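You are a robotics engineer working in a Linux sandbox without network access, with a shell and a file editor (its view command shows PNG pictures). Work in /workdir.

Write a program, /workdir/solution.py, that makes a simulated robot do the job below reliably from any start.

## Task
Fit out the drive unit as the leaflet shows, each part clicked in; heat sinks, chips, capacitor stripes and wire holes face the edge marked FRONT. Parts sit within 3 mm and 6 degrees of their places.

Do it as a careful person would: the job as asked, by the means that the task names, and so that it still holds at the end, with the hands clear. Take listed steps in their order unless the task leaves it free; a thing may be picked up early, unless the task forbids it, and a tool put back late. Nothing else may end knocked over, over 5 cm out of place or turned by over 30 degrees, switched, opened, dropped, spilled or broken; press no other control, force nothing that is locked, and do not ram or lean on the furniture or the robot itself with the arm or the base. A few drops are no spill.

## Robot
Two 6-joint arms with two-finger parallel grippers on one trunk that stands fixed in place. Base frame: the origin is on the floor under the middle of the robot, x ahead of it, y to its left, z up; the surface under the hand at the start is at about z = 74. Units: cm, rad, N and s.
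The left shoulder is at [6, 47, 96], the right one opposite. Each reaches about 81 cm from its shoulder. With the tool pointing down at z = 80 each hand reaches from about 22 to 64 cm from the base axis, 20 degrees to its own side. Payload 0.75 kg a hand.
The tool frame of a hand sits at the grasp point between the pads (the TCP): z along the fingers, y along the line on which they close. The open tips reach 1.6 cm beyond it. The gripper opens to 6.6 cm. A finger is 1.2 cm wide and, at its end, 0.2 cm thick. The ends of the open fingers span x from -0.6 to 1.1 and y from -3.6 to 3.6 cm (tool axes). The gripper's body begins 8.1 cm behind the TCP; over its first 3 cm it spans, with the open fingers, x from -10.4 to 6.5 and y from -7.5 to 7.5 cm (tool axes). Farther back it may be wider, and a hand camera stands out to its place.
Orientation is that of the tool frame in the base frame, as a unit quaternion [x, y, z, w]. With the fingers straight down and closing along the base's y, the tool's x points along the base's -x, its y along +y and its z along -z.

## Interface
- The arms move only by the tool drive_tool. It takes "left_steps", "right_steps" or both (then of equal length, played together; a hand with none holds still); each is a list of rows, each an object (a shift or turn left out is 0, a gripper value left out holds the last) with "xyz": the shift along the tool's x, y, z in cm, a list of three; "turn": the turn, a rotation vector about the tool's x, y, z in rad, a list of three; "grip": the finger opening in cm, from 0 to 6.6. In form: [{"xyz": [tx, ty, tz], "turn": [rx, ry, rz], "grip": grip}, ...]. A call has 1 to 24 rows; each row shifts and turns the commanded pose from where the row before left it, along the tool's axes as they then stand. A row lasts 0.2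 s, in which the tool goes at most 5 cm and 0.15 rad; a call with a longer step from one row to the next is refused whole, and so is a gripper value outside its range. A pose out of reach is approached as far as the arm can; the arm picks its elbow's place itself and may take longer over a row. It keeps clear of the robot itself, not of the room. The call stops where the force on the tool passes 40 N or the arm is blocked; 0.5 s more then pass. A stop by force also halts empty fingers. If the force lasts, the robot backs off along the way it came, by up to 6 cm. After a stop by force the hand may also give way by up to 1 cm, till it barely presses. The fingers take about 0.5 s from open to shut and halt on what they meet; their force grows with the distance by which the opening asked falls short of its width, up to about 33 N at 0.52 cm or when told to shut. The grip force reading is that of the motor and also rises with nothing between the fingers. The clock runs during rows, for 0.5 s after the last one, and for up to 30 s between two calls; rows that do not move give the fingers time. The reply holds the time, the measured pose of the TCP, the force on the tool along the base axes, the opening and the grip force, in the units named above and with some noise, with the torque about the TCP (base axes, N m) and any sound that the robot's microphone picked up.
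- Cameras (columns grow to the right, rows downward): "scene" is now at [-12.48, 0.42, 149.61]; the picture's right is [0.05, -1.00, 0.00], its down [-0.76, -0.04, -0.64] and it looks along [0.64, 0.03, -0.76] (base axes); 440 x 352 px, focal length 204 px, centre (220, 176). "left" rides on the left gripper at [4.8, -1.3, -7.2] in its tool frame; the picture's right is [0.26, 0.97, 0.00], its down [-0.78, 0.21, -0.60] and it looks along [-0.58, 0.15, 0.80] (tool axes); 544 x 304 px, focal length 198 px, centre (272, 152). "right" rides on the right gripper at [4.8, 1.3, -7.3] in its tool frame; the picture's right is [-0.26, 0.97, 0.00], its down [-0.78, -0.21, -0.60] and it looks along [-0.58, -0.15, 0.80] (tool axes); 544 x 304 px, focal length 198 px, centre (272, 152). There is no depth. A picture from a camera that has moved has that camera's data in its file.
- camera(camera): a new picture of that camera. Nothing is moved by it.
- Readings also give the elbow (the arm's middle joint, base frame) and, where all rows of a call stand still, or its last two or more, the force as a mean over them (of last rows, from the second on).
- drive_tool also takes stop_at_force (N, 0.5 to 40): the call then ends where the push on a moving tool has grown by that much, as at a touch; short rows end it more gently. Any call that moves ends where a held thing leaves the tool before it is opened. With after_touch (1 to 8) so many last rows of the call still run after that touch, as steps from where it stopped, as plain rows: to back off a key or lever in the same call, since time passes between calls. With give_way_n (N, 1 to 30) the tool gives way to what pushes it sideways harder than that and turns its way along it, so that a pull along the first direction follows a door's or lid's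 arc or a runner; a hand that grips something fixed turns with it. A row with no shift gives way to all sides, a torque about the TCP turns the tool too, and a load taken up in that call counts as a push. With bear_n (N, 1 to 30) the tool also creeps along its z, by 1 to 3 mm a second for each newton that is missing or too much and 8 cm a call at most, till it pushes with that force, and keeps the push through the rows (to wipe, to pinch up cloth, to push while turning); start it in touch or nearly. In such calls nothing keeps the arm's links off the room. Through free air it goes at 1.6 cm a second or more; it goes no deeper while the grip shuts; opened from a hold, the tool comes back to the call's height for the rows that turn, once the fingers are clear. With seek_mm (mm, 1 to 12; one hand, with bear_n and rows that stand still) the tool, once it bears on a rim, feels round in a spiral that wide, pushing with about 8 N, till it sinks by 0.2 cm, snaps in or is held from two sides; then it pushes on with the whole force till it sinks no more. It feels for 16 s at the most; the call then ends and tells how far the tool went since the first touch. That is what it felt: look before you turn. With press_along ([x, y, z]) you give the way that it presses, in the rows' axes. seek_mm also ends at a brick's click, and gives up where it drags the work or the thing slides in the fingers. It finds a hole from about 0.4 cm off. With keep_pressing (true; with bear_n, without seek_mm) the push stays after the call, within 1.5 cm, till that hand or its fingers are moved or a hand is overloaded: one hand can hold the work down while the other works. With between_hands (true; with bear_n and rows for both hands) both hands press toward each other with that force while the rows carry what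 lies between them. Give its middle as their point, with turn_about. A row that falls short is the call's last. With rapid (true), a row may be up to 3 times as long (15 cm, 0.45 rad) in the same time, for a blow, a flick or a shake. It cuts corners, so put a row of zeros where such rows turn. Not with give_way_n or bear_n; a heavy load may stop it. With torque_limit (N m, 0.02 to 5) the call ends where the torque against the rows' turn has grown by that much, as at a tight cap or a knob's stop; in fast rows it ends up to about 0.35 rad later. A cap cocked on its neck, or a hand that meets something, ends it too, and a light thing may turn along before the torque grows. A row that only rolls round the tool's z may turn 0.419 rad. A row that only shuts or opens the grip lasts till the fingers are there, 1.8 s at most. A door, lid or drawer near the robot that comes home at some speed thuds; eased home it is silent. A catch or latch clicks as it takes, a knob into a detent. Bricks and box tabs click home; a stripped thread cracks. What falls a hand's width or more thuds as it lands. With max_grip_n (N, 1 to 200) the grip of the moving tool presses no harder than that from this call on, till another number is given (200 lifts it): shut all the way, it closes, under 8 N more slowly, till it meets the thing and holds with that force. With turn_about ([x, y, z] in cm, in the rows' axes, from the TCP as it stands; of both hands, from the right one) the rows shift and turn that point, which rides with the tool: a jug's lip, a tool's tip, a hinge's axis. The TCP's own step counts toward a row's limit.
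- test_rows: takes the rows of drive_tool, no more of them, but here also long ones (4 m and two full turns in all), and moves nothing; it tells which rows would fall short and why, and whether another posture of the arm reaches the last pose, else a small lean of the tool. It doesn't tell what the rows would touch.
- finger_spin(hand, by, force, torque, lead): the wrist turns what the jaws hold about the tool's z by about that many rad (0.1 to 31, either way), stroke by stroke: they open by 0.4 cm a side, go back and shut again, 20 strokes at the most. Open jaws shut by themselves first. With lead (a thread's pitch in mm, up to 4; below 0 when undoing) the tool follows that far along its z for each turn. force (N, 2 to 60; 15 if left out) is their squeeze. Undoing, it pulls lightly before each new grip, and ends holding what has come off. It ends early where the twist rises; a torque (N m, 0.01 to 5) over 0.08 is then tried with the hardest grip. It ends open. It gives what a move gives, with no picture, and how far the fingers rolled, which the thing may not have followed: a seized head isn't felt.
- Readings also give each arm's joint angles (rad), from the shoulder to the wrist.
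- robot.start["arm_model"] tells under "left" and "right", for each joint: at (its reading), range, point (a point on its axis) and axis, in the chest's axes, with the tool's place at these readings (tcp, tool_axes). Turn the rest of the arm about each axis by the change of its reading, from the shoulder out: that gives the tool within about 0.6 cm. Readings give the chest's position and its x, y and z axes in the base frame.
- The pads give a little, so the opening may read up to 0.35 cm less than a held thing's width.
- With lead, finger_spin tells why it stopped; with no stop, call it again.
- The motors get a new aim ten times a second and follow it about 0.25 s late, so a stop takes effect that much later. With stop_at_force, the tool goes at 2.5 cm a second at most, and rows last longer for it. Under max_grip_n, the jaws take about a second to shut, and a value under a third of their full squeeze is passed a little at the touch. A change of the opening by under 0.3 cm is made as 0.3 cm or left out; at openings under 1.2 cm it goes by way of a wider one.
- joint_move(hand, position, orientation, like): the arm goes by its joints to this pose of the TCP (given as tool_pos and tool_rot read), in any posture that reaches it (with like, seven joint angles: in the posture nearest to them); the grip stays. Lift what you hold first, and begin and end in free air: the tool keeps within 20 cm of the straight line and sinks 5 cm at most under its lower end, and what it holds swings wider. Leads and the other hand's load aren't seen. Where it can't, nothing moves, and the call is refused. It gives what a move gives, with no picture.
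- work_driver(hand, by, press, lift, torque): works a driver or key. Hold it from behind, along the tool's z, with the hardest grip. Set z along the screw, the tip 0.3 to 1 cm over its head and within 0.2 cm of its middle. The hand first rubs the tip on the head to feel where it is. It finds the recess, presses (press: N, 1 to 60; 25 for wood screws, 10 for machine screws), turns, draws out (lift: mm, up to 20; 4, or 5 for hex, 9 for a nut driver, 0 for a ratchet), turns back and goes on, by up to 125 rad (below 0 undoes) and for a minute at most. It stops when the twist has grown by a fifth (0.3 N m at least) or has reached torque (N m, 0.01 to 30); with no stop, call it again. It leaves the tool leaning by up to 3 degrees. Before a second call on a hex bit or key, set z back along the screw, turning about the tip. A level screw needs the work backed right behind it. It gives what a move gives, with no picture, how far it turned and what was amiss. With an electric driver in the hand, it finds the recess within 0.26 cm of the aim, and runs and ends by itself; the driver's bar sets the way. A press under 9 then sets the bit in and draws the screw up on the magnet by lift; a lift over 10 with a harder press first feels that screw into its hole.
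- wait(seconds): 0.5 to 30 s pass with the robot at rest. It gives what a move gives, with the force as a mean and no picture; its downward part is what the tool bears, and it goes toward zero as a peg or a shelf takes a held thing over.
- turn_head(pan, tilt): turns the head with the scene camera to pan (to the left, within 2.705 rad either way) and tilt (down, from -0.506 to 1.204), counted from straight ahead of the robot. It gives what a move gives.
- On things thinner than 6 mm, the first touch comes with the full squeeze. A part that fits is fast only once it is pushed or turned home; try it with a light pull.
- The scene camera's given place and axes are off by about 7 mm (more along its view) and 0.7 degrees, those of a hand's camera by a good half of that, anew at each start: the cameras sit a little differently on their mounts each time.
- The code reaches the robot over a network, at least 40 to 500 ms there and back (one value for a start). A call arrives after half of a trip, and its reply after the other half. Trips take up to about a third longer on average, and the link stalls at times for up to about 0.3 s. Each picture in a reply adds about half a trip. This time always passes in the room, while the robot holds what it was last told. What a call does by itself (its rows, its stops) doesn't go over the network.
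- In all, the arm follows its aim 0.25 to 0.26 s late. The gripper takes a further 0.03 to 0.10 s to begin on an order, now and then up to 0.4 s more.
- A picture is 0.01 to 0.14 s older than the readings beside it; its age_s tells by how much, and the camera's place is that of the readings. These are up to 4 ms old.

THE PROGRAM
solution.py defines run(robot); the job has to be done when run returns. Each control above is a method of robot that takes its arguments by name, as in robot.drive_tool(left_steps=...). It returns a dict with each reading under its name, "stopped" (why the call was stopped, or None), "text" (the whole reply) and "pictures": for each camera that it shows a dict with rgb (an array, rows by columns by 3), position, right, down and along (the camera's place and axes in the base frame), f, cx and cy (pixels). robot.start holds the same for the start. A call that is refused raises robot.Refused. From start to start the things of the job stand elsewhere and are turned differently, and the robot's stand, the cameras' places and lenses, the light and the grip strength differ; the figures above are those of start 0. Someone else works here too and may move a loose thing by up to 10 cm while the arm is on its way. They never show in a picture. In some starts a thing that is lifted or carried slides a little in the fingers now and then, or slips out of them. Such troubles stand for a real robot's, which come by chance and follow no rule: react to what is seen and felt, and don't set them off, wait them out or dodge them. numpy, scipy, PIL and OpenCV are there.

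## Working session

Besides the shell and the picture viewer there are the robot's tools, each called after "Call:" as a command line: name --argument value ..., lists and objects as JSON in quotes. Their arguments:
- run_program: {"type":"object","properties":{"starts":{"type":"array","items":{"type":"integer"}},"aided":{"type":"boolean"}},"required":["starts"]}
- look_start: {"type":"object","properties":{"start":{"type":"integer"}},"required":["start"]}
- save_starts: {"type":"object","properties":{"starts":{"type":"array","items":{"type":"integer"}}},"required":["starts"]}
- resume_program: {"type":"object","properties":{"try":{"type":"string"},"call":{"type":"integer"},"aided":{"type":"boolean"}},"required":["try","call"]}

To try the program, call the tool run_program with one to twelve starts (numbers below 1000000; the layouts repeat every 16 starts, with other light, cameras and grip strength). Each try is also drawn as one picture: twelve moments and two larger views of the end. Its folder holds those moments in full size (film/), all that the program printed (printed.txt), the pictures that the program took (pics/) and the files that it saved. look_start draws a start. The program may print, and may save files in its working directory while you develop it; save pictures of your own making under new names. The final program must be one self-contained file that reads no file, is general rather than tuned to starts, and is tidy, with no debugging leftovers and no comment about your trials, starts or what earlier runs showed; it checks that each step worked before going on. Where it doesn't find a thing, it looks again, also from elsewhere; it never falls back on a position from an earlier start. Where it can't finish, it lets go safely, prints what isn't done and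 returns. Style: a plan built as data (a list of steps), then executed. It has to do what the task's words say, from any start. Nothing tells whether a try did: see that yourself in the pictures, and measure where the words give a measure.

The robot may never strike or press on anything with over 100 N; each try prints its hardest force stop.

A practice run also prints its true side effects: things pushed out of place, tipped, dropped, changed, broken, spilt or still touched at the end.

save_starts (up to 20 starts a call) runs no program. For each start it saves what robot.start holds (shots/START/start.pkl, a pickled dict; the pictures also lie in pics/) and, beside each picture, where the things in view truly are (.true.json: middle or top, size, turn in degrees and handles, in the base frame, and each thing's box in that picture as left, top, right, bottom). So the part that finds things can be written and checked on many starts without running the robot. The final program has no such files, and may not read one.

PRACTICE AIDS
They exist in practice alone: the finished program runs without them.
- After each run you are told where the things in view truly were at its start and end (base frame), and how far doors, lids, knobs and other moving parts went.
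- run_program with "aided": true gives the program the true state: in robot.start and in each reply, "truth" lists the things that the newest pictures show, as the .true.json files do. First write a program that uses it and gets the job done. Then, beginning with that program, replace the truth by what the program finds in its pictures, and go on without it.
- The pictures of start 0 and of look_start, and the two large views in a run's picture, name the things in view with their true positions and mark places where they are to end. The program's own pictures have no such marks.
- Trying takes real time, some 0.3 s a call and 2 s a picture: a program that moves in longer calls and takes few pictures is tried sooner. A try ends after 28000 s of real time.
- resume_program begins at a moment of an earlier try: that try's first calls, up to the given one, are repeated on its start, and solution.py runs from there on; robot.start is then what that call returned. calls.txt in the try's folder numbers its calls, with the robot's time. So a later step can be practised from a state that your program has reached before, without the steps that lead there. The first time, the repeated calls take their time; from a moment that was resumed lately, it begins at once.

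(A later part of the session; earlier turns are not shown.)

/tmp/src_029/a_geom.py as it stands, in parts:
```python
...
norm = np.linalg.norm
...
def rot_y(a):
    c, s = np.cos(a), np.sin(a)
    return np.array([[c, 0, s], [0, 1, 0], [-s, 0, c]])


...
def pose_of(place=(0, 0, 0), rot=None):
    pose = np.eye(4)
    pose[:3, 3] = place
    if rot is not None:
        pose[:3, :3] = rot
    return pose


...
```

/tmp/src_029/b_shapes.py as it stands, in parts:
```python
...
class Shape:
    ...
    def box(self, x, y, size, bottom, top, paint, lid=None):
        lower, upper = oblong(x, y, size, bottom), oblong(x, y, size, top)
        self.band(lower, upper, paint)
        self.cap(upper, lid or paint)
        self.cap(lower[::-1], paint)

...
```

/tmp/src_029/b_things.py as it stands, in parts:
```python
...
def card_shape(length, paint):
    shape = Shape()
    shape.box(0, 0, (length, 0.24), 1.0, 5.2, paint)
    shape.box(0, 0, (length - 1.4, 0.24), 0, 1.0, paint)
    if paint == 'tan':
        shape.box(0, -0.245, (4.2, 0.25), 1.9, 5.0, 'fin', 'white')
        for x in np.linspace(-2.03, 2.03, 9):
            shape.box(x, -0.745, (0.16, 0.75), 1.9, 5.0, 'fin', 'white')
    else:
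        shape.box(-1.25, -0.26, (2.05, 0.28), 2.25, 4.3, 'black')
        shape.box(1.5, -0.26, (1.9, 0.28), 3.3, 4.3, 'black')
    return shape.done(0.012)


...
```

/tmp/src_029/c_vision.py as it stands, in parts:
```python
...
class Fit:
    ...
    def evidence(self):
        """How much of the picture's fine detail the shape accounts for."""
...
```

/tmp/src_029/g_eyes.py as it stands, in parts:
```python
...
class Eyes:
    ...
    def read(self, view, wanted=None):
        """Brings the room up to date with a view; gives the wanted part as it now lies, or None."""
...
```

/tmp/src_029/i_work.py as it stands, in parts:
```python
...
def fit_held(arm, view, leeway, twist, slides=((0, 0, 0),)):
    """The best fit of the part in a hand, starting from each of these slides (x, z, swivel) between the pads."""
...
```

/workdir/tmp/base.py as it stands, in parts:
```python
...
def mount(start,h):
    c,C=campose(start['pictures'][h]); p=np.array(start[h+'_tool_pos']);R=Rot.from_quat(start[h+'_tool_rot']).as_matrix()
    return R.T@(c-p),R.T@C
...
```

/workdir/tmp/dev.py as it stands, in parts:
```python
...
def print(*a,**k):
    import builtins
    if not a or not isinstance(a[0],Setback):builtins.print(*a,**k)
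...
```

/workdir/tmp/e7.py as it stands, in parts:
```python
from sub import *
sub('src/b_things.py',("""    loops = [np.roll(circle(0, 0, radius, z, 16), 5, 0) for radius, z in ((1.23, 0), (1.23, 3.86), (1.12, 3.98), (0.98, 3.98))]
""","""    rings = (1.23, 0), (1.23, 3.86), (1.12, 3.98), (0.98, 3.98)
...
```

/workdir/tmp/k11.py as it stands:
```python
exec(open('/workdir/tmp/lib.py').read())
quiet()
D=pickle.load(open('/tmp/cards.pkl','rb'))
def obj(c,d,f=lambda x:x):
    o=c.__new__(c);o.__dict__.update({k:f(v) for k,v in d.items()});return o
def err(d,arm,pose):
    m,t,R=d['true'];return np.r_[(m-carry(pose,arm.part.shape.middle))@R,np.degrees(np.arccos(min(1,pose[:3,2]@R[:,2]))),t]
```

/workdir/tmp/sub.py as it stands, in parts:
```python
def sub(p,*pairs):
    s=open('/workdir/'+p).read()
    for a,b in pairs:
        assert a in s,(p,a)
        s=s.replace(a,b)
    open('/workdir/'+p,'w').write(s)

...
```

```bash
cd /workdir && PYTHONPATH=tmp python3 - <<'E'
from sub import *
sub('src/b_things.py',("shape.box(-1.25, -0.26, (2.05, 0.28), 2.25, 4.3, 'black')","shape.box(-1.19, -0.27, (1.98, 0.3), 2.25, 4.38, 'black')"),("shape.box(1.5, -0.26, (1.9, 0.28), 3.3, 4.3, 'black')","shape.box(1.48, -0.27, (1.9, 0.3), 3.3, 4.38, 'black')"))
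E
cat > tmp/k15.py <<'E'
exec(open('/workdir/tmp/k11.py').read())
def climb(arm,v,reach):
    old=arm.hold;best=fit_held(arm,v,.4,.4);first=best.evidence()
    for by in reach:
        base=best.pose
        for a in range(8):
            arm.hold=arm.mount@base@pose_of(rot_y(a*np.pi/4)@X*by)
            f=fit_held(arm,v,.4,.4)
            if f.evidence()>best.evidence()+40:best=f
    arm.hold=old;return best
E=[];t=time.time()
for d in D:
    if d['what']=='hold' and d['true'] and d['name']=='control card' and d['true'][1]<=4:
        arm,v=obj(Arm,d['arm'],thaw),obj(View,d['view']);f=fit_held(arm,v,.4,.4);e=err(d,arm,f.pose)
        g=climb(arm,v,(.7,.35));e2=err(d,arm,g.pose)
        h=fit_held(arm,v,4,.5,itertools.product(np.linspace(-1,1,5),np.linspace(-1,1,5),[0]));e3=err(d,arm,h.pose)
        E.append([norm(x[[0,2]]) for x in(e,e2,e3)]+[abs(x[0]) for x in (e,e2,e3)])
        if max(E[-1])>.3:print(d['run'],d['n'],e[[0,2]],round(f.evidence()),'->',e2[[0,2]],round(g.evidence()),'|',e3[[0,2]],round(h.evidence()))
print(np.mean(E,0),(np.array(E)>.3).sum(0),len(E),time.time()-t)
E
python3 tmp/k15.py
```

```text
022_start66 249 [-0.1  -0.55] 1480 -> [0.22 0.32] 1766 | [0.17 0.08] 1783
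022_start66 251 [-0.1  -0.54] 1382 -> [0.17 0.36] 1615 | [0.1  0.05] 1575
022_start71 169 [-0.21  0.23] 3024 -> [-0.6   0.65] 3117 | [-0.41  0.48] 3141
022_start71 171 [-0.08 -0.05] 2450 -> [-0.31  0.21] 2549 | [-0.29  0.19] 2541
022_start72 183 [-0.04  0.03] 1500 -> [-0.04  0.03] 1500 | [-0.06  0.8 ] 1368
022_start73 217 [-0.09 -0.24] 1661 -> [0.37 0.25] 1715 | [ 0.06 -0.03] 1691
027_start76 183 [-0.33 -0.5 ] 1564 -> [0.19 0.24] 1734 | [-0.06 -0.14] 1714
027_start76 186 [-0.22 -0.59] 1592 -> [-0.13 -0.27] 1633 | [-0.06 -0.29] 1673
027_start80 169 [-0.24 -0.15] 1426 -> [-0.24 -0.15] 1426 | [-0.42 -0.55] 1455
027_start80 171 [-0.28 -0.13] 1173 -> [-0.28 -0.13] 1173 | [-0.33 -0.31] 1148
027_start81 151 [0.04 0.05] 3341 -> [0.27 0.22] 3527 | [0.05 0.06] 3336
027_start82 194 [-0.1  -0.31] 1834 -> [ 0.02 -0.01] 2010 | [ 0.03 -0.07] 1899
027_start82 196 [-0.11 -0.31] 1998 -> [ 0.01 -0.05] 2056 | [-0.04 -0.06] 2118
027_start83 161 [ 0.1 -0.3] 1766 -> [0.03 0.05] 1939 | [-0.11 -0.03] 1899
027_start84 195 [0.19 0.05] 1924 -> [0.32 0.29] 2031 | [0.22 0.14] 1953
029_start112 174 [-0.25 -0.19] 1376 -> [-0.37 -0.87] 1553 | [-0.33 -0.58] 1541
029_start112 176 [-0.25 -0.19] 1201 -> [-0.32 -0.54] 1285 | [-0.33 -0.51] 1291
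029_start112 182 [-0.23 -0.18] 1279 -> [-0.36 -0.85] 1409 | [-0.37 -0.62] 1360
029_start112 184 [-0.2  -0.17] 892 -> [-0.34 -0.54] 987 | [-0.3  -0.53] 940
029_start113 156 [0.   0.06] 3207 -> [0.22 0.26] 3529 | [0.04 0.17] 3221
029_start116 225 [ 0.14 -0.05] 2045 -> [ 0.14 -0.05] 2045 | [0.24 0.22] 2104
029_start117 229 [-0.98 -0.24] 2208 -> [0.07 0.04] 2845 | [0.14 0.14] 2857
029_start117 232 [-1.04 -0.24] 2102 -> [-0.35  0.08] 2373 | [-0.12 -0.29] 2360
029_start117 272 [-0.2  -0.43] 1702 -> [-0.02  0.51] 1864 | [-0.12 -0.07] 1800
029_start117 325 [-0.23 -0.4 ] 1513 -> [-0.16 -0.07] 1618 | [-0.15 -0.12] 1641
029_start117 327 [-0.16 -0.33] 1789 -> [0.08 0.62] 2143 | [-0.    0.15] 2006
029_start119 153 [-0.2  0. ] 3221 -> [-0.39  0.15] 3325 | [-0.3   0.07] 3331
029_start120 207 [ 0.26 -0.08] 940 -> [ 0.26 -0.08] 940 | [ 0.29 -0.09] 960
029_start120 355 [-0.09 -0.22] 1258 -> [-0.2  0.4] 1319 | [-0.07 -0.22] 1281
029_start121 217 [-0.05 -0.25] 2054 -> [0.03 0.06] 2141 | [-0.07 -0.31] 2037
029_start121 259 [ 0.1  -0.08] 942 -> [ 0.1  -0.08] 942 | [0.27 0.32] 948
029_start121 261 [ 0.11 -0.09] 1046 -> [0.19 0.22] 1133 | [0.23 0.28] 1179
029_start123 160 [-0.09 -0.02] 1466 -> [-0.04  0.33] 1531 | [-0.02  0.32] 1507
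[0.21 0.23 0.21 0.12 0.13 0.12] [16 20 17  3 10  7] 83 97.54432678222656
```

```bash
cd /workdir && wc -l src/*.py && cat tmp/mk.sh
```

```text
   105 src/a_geom.py
    76 src/b_shapes.py
   196 src/b_things.py
   239 src/c_vision.py
   136 src/d_arm.py
   210 src/e_room.py
   222 src/e_scan.py
   235 src/f_body.py
   347 src/g_eyes.py
   310 src/h_plan.py
   380 src/i_work.py
  2456 total
cd /workdir; cat src/[a-y]_*.py tmp/dev.py "$@" > solution.py; python3 -m py_compile solution.py
```

```bash
cd /workdir && cat src/i_work.py
```

```text
# ---------------------------------------------------------------- doing the work

TRIES = 16
EMPTY = 0.08


def centred(kind, hold, pinch):
    """A part's pose in the hand once the pads have squared it up and brought it to their middle."""
    line = hold[:3, :3] @ pinch[:3, 1]
    if kind.sort in ROUND and abs(pinch[2, 1]) < 0.5:
        line = Y - hold[1, 2] * hold[:3, 2]
    point = carry(hold @ pinch, PADS)
    return pose_of(point * (1, 0, 1), rot_of(np.cross(line, Y))) @ pose_of(-point) @ hold


def stripe_turn(view, pose):
    """How far round its black ring the bright end of a capacitor's stripe lies from where a pose has it, if that is much."""
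    places = view.pixels(carry(pose, circle(0, 0, 1.08, 4.0, 360))) - 0.5
    light = np.log(cv2.remap(view.rgb.astype('f'), places.astype('f')[None], None, cv2.INTER_LINEAR)[0].sum(1) + 60)
    rise = np.roll(light, -4) - np.roll(light, 4)
    sight = inverse(pose)[:3, 3] - 4 * Z
    angles = np.arange(-180, 180) if sight[2] > 0.42 * norm(sight) else np.arange(-20, 21)
    edges = np.array([rise[(angles + 244) % 360], -rise[(angles + 296) % 360]])
    scores = blur(edges.sum(0) + edges.min(0), 2.0).ravel()
    angle = angles[scores.argmax()]
    return angle * DEG * (abs(angle) > 4 and scores.max() > 0.5 + abs(angle) / 150 and sight[2] > 0.36 * norm(sight))


def fit_held(arm, view, leeway, twist, slides=((0, 0, 0),)):
    """The best fit of the part in a hand, starting from each of these slides (x, z, swivel) between the pads."""
    part, pads = arm.part, inverse(arm.mount) @ pose_of(PADS)
    lie = pose_of(-PADS) @ centred(part.kind, arm.hold, arm.pinch)
    back, camera = adjoint(inverse(lie)), inverse(pads @ lie)[:3, 3]
    swivel, roll = (0.07, 0.03) if part.kind.sort in ROUND else (0.03, 0)
    if part.kind.sort == 'capacitor':
        swivel, roll = swivel / (1 + 15 * foot_hidden(part.shape, camera)), roll / (1 + 3 * stripe_hidden(camera))
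    doubt = back @ np.diag((0.1 * leeway, 0.04, 0.1 * leeway, 0.01, swivel * twist, 0.01)) ** 2 @ back.T
    doubt[5, 5] += (roll * twist) ** 2
    fit = partial(Fit, view, part.shape, prior=np.linalg.inv(doubt), expected=pads @ lie)
    rough = sorted((fit(pads @ pose_of((x, 0, z), rot_y(angle)) @ lie, (2, 2)) for x, z, angle in slides), key=Fit.evidence)
    best = max((fit(each.pose, (2, 2, 1, 1)) for each in rough[-1 - len(rough) // 25:]), key=Fit.evidence)
    if part.kind.sort == 'capacitor':
        best.pose = best.pose @ pose_of(rot=rot_z(stripe_turn(view, best.pose)))
    return best


def has_slid(shape, firm, loose, odds):
    """Whether a loose fit puts a part elsewhere than a firm one does, and is that much better."""
    moved = np.abs(carry(firm.pose, shape.corners) - carry(loose.pose, shape.corners)).max()
    LOG('  hold', 'firm', firm.match, round(firm.evidence()), 'loose', loose.match, round(loose.evidence()), dstep(firm.pose, loose.pose))  #D
    return moved > 0.22 and loose.evidence() + 500 > odds * (max(firm.evidence(), 0) + 500)


def fit_offered(giver, view, pose, leeway):
    """The fit of a part that the other hand holds out near a pose; its distance is better known than seen."""
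    shape, expected = giver.part.shape, inverse(view.pose) @ pose
    sight, about = shape.middle - inverse(expected)[:3, 3], adjoint(pose_of(-shape.middle))
    prior = belief(np.eye(3), leeway, 0.02 * leeway)
    prior[:3, :3] += np.outer(sight, sight) / (0.07 * norm(sight)) ** 2
    hand = slide(view, hand_shape(giver.gap, 3, giver.part, giver.hold), expected @ inverse(giver.hold), 2, 50 * leeway)[1]
    starts = (expected, hand @ giver.hold, slide(view, shape, expected, 2, 50 * leeway)[1])
    return max((Fit(view, shape, start, (2, 2, 2, 1, 1, 1), about.T @ prior @ about, expected) for start in starts), key=Fit.evidence)


def lowest_tip(arm, pose):
    return placed(pose, hand_balls(arm.side, arm.gap, TIPS))[:, 2].min()


class Fitter:
    """Carries out the steps of the plan."""

    def __init__(self, robot):
        self.room = Room()
        self.body = Body(robot, self.room)
        self.eyes = Eyes(self.body)
        self.presses, self.inspections, self.unsure = 0, 0, False
        self.clicked, self.tows = [], []

    def go(self, arm, pose, grip=None):
        """Travels to a pose, with the other arm out of the way."""
        self.body.park(self.body.other(arm))
        self.body.travel(arm, pose, grip)

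    def approach(self, arm, goal, gap):
        """Lines the fingers up just short of a pose."""
        self.body.glide(arm, backed_off(goal, 2.6), grip=gap)
        self.body.settle(arm, backed_off(goal, 2.3), within=(0.15, 0.15, 0.6), moves=2)

    def take(self, arm, part, pose, grip, excess):
        """Shuts the fingers on a part that is at a pose; tells whether their opening fits it."""
        self.body.grip(arm, 0)
        LOG('  shut', arm.gap, grip.widths, dstep(inverse(grip.poses), inverse(arm.pose) @ pose))  #D
        if not max(EMPTY, 0.6 * grip.widths - 0.6) < arm.gap < grip.widths + excess:
            return False
        arm.part, arm.pinch, arm.hold = part, grip.poses, centred(part.kind, inverse(arm.pose) @ pose, grip.poses)
        self.presses, self.inspections, self.unsure = 0, 0, False
        return True

    def let_go(self, arm, away, spare=0.8):
        """Opens the fingers a little and draws the hand back to a pose."""
        arm.part = None
        self.body.grip(arm, opening(arm.gap, spare + 0.1))
        self.body.glide(arm, away)

    def view_held(self, arm):
        if arm.gap < EMPTY:
            raise Setback(f'the {arm.part.name} left the fingers')
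        return self.eyes.view(arm)

    def check_hold(self, arm, leeway=0.4):
        """Takes a picture and corrects the pose of the part in a hand by it; raises if the part seems to have slid."""
        view, up = self.view_held(arm), arm.pose[2, :3]
        firm = fit_held(arm, view, leeway, leeway)
        loose = fit_held(arm, view, 4, 4, [(-up[0] * by, -up[2] * by, 0) for by in (0, 0.35, 0.7, 1.05)])
        view.im = overlay(view, arm.part.shape, firm.pose); SAVE('hold', view.im)  #D
        if has_slid(arm.part.shape, firm, loose, 1.1 + 0.4 * self.inspections):
            self.unsure = True
            raise Setback(f'the {arm.part.name} may have slid')
        arm.hold = arm.mount @ firm.pose
        return view

    def inspect(self, arm):
        """Finds how a part lies in the hand, from two pictures over the bare mat laid on each other."""
        views = []
        for spin in (-0.25, 0.25):
            self.body.travel(arm, pose_of((33, 46 * arm.side, 94), rot_z(spin) @ DOWN))
            views.append(self.view_held(arm))
        view = views[1]
        view.rgb = cv2.addWeighted(views[0].rgb, 0.5, view.rgb, 0.5, 0)
        fit = fit_held(arm, view, 1, 1)
        for twist, swivels in ((0.7, [0]), (4, np.linspace(-0.26, 0.26, 5))):
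            slides = itertools.product(np.linspace(-1.05, 1.05, 7), np.linspace(-1.5, 1.5, 6), swivels)
            looser = fit_held(arm, view, 4, twist, slides)
            fit = looser if has_slid(arm.part.shape, fit, looser, 1.08) else fit
        old = arm.hold  #D
        arm.hold = arm.mount @ fit.pose
        LOG('  INSPECTED', dstep(old, arm.hold)); SAVE('hold', overlay(view, arm.part.shape, inverse(arm.mount) @ arm.hold))  #D
        self.unsure, self.inspections = False, self.inspections + 1

    def roomy_gap(self, arm, part, pose, gaps):
        """Of these openings the widest that leaves room round the fingers near a part, else the one with most room."""
        boxes = [box for box in self.room.boxes(part) if box is not BENCH]
        room = clearance(boxes, placed(pose, hand_balls(arm.side, gaps)))
        return gaps[np.argmax(np.minimum(room, 0.5) + gaps / 5 * (room > 0.2))]

    def pick(self, planner, planned, arm, skew, grip):
        body, cost = self.body, planner.pick_cost(planned, arm, planned.turned(skew), grip)
        before = backed_off(planned.turned(skew) @ grip.poses)
        self.go(arm, before, self.roomy_gap(arm, planned, before, opening(grip.widths, np.array([3.5, 2.5, 1.6]))))
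        part = self.eyes.read(self.eyes.view(arm), planned)
        if not part:
            self.eyes.lost.append(planned.middle)
            raise Setback(f'the {planned.name} is not where it was')
        if len(part.rivals) > 1 and part.looks < 4:
            return self.eyes.make_sure(part)
        pose = min(part.turned(skew) @ twins_of(part.kind), key=lambda twin: apart(twin, planned.turned(skew))[1])
        LOG('  cost', cost, planner.pick_cost(part, arm, pose, grip), 'sunk', part.sunk)  #D
        if not part.like(planned, 0.15, 1) or norm(part.middle - planned.middle) > 1.5:
            return None
        if planner.pick_cost(part, arm, pose, grip) > cost + 0.3 * part.looks:
            return None
        spares = np.array([1.6, 1.3, 1.0, 0.7]) + 3 * abs(skew)
        gap = self.roomy_gap(arm, part, backed_off(pose @ grip.poses, 0.3), opening(grip.widths, spares))
        pose = shifted(pose, -0.8 * part.sunk * Z)
        goal, heights = pose @ grip.poses, carry(pose, part.shape.corners)[:, 2]
        self.approach(arm, goal, gap)
        if np.ptp(heights) > 1.4:
            body.settle(arm, goal)
        else:
            # Beside a flat part the fingertips feel for the ground.
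            spare = lowest_tip(arm, goal) - heights.min()
            body.settle(arm, shifted(goal, 0.4 * Z), within=(0.12, 0.12, 0.3))
            body.press(arm, TIP, carry(goal, TIP) - spare * Z, 3)
            pose = shifted(pose, np.clip((arm.pose - goal)[2, 3] + spare, -0.8, 0.4) * Z)
        if not self.take(arm, part, pose, grip, 0.5):
            self.room.snags.append(goal)
            self.let_go(arm, backed_off(goal), 0.5)
            raise Setback(f'the fingers missed the {part.name}')
        self.room.parts.remove(part)
        if not body.lift(arm):
            self.let_go(arm, backed_off(goal))
            raise Setback(f'the {part.name} does not come up')
        return self.check_hold(arm, 1 + 20 * abs(skew))

    def set_down(self, arm, pose):
        body, part = self.body, arm.part
        self.go(arm, shifted(pose @ inverse(arm.hold), LIFT * Z))
        self.check_hold(arm)
        body.settle(arm, shifted(pose @ inverse(arm.hold), 0.8 * Z), within=(1, 1, 0.6), moves=2)
        body.press(arm, arm.hold[:3, 3], np.r_[carry(arm.pose, arm.hold[:3, 3])[:2], pose[2, 3]], 4)
        self.room.put(part.name, pose_of((arm.pose @ arm.hold)[:3, 3], pose[:3, :3]))
        self.let_go(arm, backed_off(arm.pose), 1.4)

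    def hand_over(self, giver, pose, grip):
        body, taker, part, away = self.body, self.body.other(giver), giver.part, pose_of(-BACK_OFF * Z)
        self.go(giver, pose @ inverse(giver.hold))
        self.check_hold(giver)
        pose = giver.pose @ giver.hold
        body.travel(taker, pose @ grip.poses @ away, opening(grip.widths, 3.0))
        for leeway, back in ((0.6, 2.5), (0.3, 0)):
            view = self.eyes.view(taker, offer=True)
            fit = fit_offered(giver, view, pose, leeway)
            LOG('  offered', fit.match, dstep(pose, view.pose @ fit.pose)); SAVE('offer', overlay(view, part.shape, fit.pose))  #D
            if fit.match < 0.35:
                raise Setback(f'the {taker.name} hand does not make out the {part.name}')
            pose = view.pose @ fit.pose
            goal = pose @ grip.poses @ pose_of(-back * Z)
            body.glide(taker, goal, grip=opening(grip.widths, 1.3))
            body.settle(taker, goal, within=np.full(3, 0.12 + 0.08 * back), moves=4)
        if giver.gap < EMPTY or not self.take(taker, part, pose, grip, 0.1):
            self.let_go(taker, taker.pose @ away, max(grip.widths - taker.gap, 0) + 1.2)
            raise Setback(f'the {taker.name} hand missed the {part.name}')
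        self.let_go(giver, giver.pose @ away, 1.2)
        body.park(giver)
        self.check_hold(taker, 1.5)

    def grip_anew(self, arm, foot):
        """Takes a new hold, nearer to the middle of its top, of a part that stands in its socket with its foot here."""
        body, part, hand = self.body, arm.part, shifted(arm.pose, (foot[2] - (arm.pose @ arm.hold)[2, 3]) * Z)
        pose, across = hand @ arm.hold, np.cross(hand[:3, 1], Z)
        rise = np.clip(foot[2] + part.shape.high[2] - carry(hand, TIP)[2] - 0.55, 0, 0.7) * (part.kind.sort != 'card')
        LOG('  HIGHER', rise, across @ (foot - carry(hand, PADS)))  #D
        arm.part = None
        body.grip(arm, opening(arm.gap, 0.8))
        body.settle(arm, shifted(hand, rise * Z + across @ (foot - carry(hand, PADS)) * across), within=(0.12, 0.12, 0.18))
        body.grip(arm, 0)
        arm.part, arm.hold = part, inverse(arm.pose) @ pose

    def insert(self, arm, seat, step):
        body, rim, clicks = self.body, KINDS[step.part].socket.top - FLOOR, self.body.clicks
        self.go(arm, shifted(self.room.board @ seat @ inverse(arm.hold), LIFT * Z))
        for height, within in ((1.9, (0.3, 0.3, 0.7)), (0.8, (0.15, 0.15, 0.5))):
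            view = self.check_hold(arm)
            pose = self.eyes.keep_board(view) @ seat
            SAVE('hold', overlay(view, board_shape(self.room.filled), view.fit.pose, im=view.im, col=(255, 255, 0)))  #D
            over = shifted(pose @ inverse(arm.hold), (rim + height) * Z)
            if norm((over - arm.pose)[:2, 3]) > 1:
                body.glide(arm, shifted(over, (arm.pose - over)[2, 3] * Z))
            body.settle(arm, over, arm.hold[:3, 3], within)
        LOG('  over', dstep(pose, arm.pose @ arm.hold))  #D
        # The camera judges worst how far the part lies along the pads, so later presses try to both sides.
        ahead, across = arm.pose[:3, 2] * (1, 1, 0), np.cross(arm.pose[:3, 1], Z)
        aside = (0.08 * ahead, 0.3 * ahead, -0.25 * across, 0.25 * across)[self.presses % 4]
        # A capacitor that is pushed hard on to the rim swivels in the fingers.
        free = rim + (-0.3 if step.part == 'capacitor' and self.presses < 4 else 0.15)
        self.presses, self.inspections, self.unsure = self.presses + 1, 0, True
        for holds_left in (2, 1, 0):
            # The thin control card would swivel in a hold beside its middle, so it is only stood in its slot from there.
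            lopsided = norm(carry(inverse(arm.hold), PADS)[:2]) > 1
            gentle = lopsided and step.part == 'control card'
            force = 7 if gentle else min(27 + 3 * (self.presses - holds_left), 28)
            body.press(arm, arm.hold[:3, 3], pose[:3, 3] + aside, force, 0.2 if gentle else 0.7, rim, free)
            reached = arm.pose @ arm.hold
            LOG('  SEEN', step.part, body.clicks > clicks, dstep(pose, reached), 'lean', np.arccos(-arm.pose[2, 2]) / DEG, truly(step, arm))  #D
            if body.clicks > clicks:
                self.clicked.append(step)
                break
            entered = -0.15 < (reached - pose)[2, 3] < free + (0.15 if gentle else -0.27)
            poor_hold = lopsided or lowest_tip(arm, arm.pose) < pose[2, 3] + rim + 0.3
            if not (entered and poor_hold and holds_left) and body.lift(arm):
                self.room.snags.append(pose @ inverse(arm.hold))
                raise Setback(f'the {step.part} did not click in')
            if holds_left:
                self.grip_anew(arm, np.r_[pose[:2, 3], reached[2, 3]])
        self.room.mark(step, True)
        self.room.snags = []
        self.let_go(arm, backed_off(arm.pose))

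    def tow(self, shift, arm, grip):
        """Draws the board nearer by one of its empty sockets."""
        body, gap = self.body, opening(grip.widths, 1.2)
        self.tows.append(np.zeros(3))
        self.go(arm, backed_off(self.room.board @ grip.poses), gap)
        planned, board = self.room.board, self.eyes.keep_board(self.eyes.view(arm))
        if apart(planned, board)[0] > 1:
            return
        self.approach(arm, board @ grip.poses, gap)
        body.settle(arm, board @ grip.poses, within=(0.15, 0.15, 0.2))
        start, lead = arm.pose, arm.lead
        try:
            body.grip(arm, 0)
            for share in (0.35, 0.55, 0.75, 0.9, 1):
                body.glide(arm, shifted(start, share * shift), 0.3)
                LOG('  towing', (arm.pose - start)[:3, 3], arm.gap, REC.last[arm.name + '_contact_force'])  #D
            body.relax(arm, lead)
        finally:
            self.tows[-1] = (arm.pose - start)[:3, 3] * (1, 1, 0)
            self.eyes.put_board(shifted(self.room.board, self.tows[-1]))
            self.let_go(arm, backed_off(arm.pose), 1.1)
        self.tows[-1] = (self.eyes.keep_board(self.eyes.view(arm)) - board)[:3, 3] * (1, 1, 0)
        LOG('  TOWED', self.tows[-1], dstep(board, self.room.board))  #D

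    def advance(self, step, whim):
        """Does the next thing that brings a step nearer to its end; tells whether it is done."""
        arm = next((arm for arm in self.body.arms if arm.part), None)
        shift = None if arm or len(self.tows) > 3 else Planner(self.body, step).tow_shift(sum(self.tows))
        if arm and self.unsure:
            self.inspect(arm)
        elif arm:
            move, *details = Planner(self.body, step, whim).best_move(arm)
            {'seat': partial(self.insert, step=step), 'rest': self.set_down, 'pass': self.hand_over}[move](arm, *details)
        elif shift is not None:
            self.tow(shift, *Planner(self.body, step).best_tow(shift))
        else:
            self.eyes.search(step.part)
            parts = [part for part in self.room.parts if part.name == step.part]
            if not parts:
                self.room.parts = []
                raise Setback(f'no {step.part} is in sight')
            planner = Planner(self.body, step, whim)
            self.pick(planner, *planner.best_pick(parts)[1:])
        return step in self.room.filled

    def recover(self):
        """Notes a part that has been lost, and draws the hands back from each other and from the bench."""
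        body = self.body
        for arm in body.arms:
            if arm.part and arm.gap < EMPTY:
                place = carry(arm.pose, TIP)
                self.eyes.lost.append(np.r_[place[:2], self.room.heights(place[None]) + 1])
                arm.part = None
        for arm in sorted(body.arms, key=lambda arm: bool(arm.part)):
            low = TABLE + 8 - carry(arm.pose, TIP)[2]
            with suppress(Setback):
                if apart(arm.pose, body.other(arm).pose)[0] < 7:
                    body.glide(arm, arm.pose @ pose_of(-BACK_OFF * Z))
                elif low > 1:
                    body.glide(arm, shifted(arm.pose, low * Z) if arm.part else backed_off(arm.pose, low + 1))

    def persist(self, attempt):
        """Repeats an attempt, with more variety after each setback, until it tells that it is done."""
        setbacks = 0
        for _ in range(4 * TRIES):
            try:
                if attempt(0.4 * setbacks):
                    return True
            except Setback as setback:
                print(setback)
                LOG('SETBACK', setback)  #D
                self.recover()
                setbacks += 1
                if setbacks == TRIES:
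                    break
        return False

    def prepare(self, _):
        if self.eyes.scene is None:
            self.eyes.get_bearings()
        self.eyes.search()
        return True

    def check_pops(self, _):
        while self.body.pops:
            self.eyes.find_popped(self.body.pops[-1])
            self.body.pops.pop()
        return True

    def clear_away(self, _):
        """Puts down what is still held and takes the hands out of the way."""
        for arm in self.body.arms:
            if arm.part:
                step = next(step for step in PLAN if step.part == arm.part.name)
                self.set_down(arm, Planner(self.body, step).any_rest(arm))
            self.body.park(arm, OPEN)
        return True


def run(robot):
    robot = record(robot)  #D
    fitter = Fitter(robot)
    if fitter.persist(fitter.prepare):
        for _ in range(2 * len(PLAN)):
            step = next((step for step in PLAN if step not in fitter.room.filled), None)
            LOG('STEP', step, 'cpu', time.process_time())  #D
            if not (step and fitter.persist(partial(fitter.advance, step)) and fitter.persist(fitter.check_pops)):
                break
    fitter.persist(fitter.clear_away)
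    left = [step.part for step in PLAN if step not in fitter.clicked or step not in fitter.room.filled]
    print('Not clicked in: ' + ', '.join(left) if left else 'All parts are clicked in.')
    LOG('END', left, 'cpu', time.process_time())  #D
```

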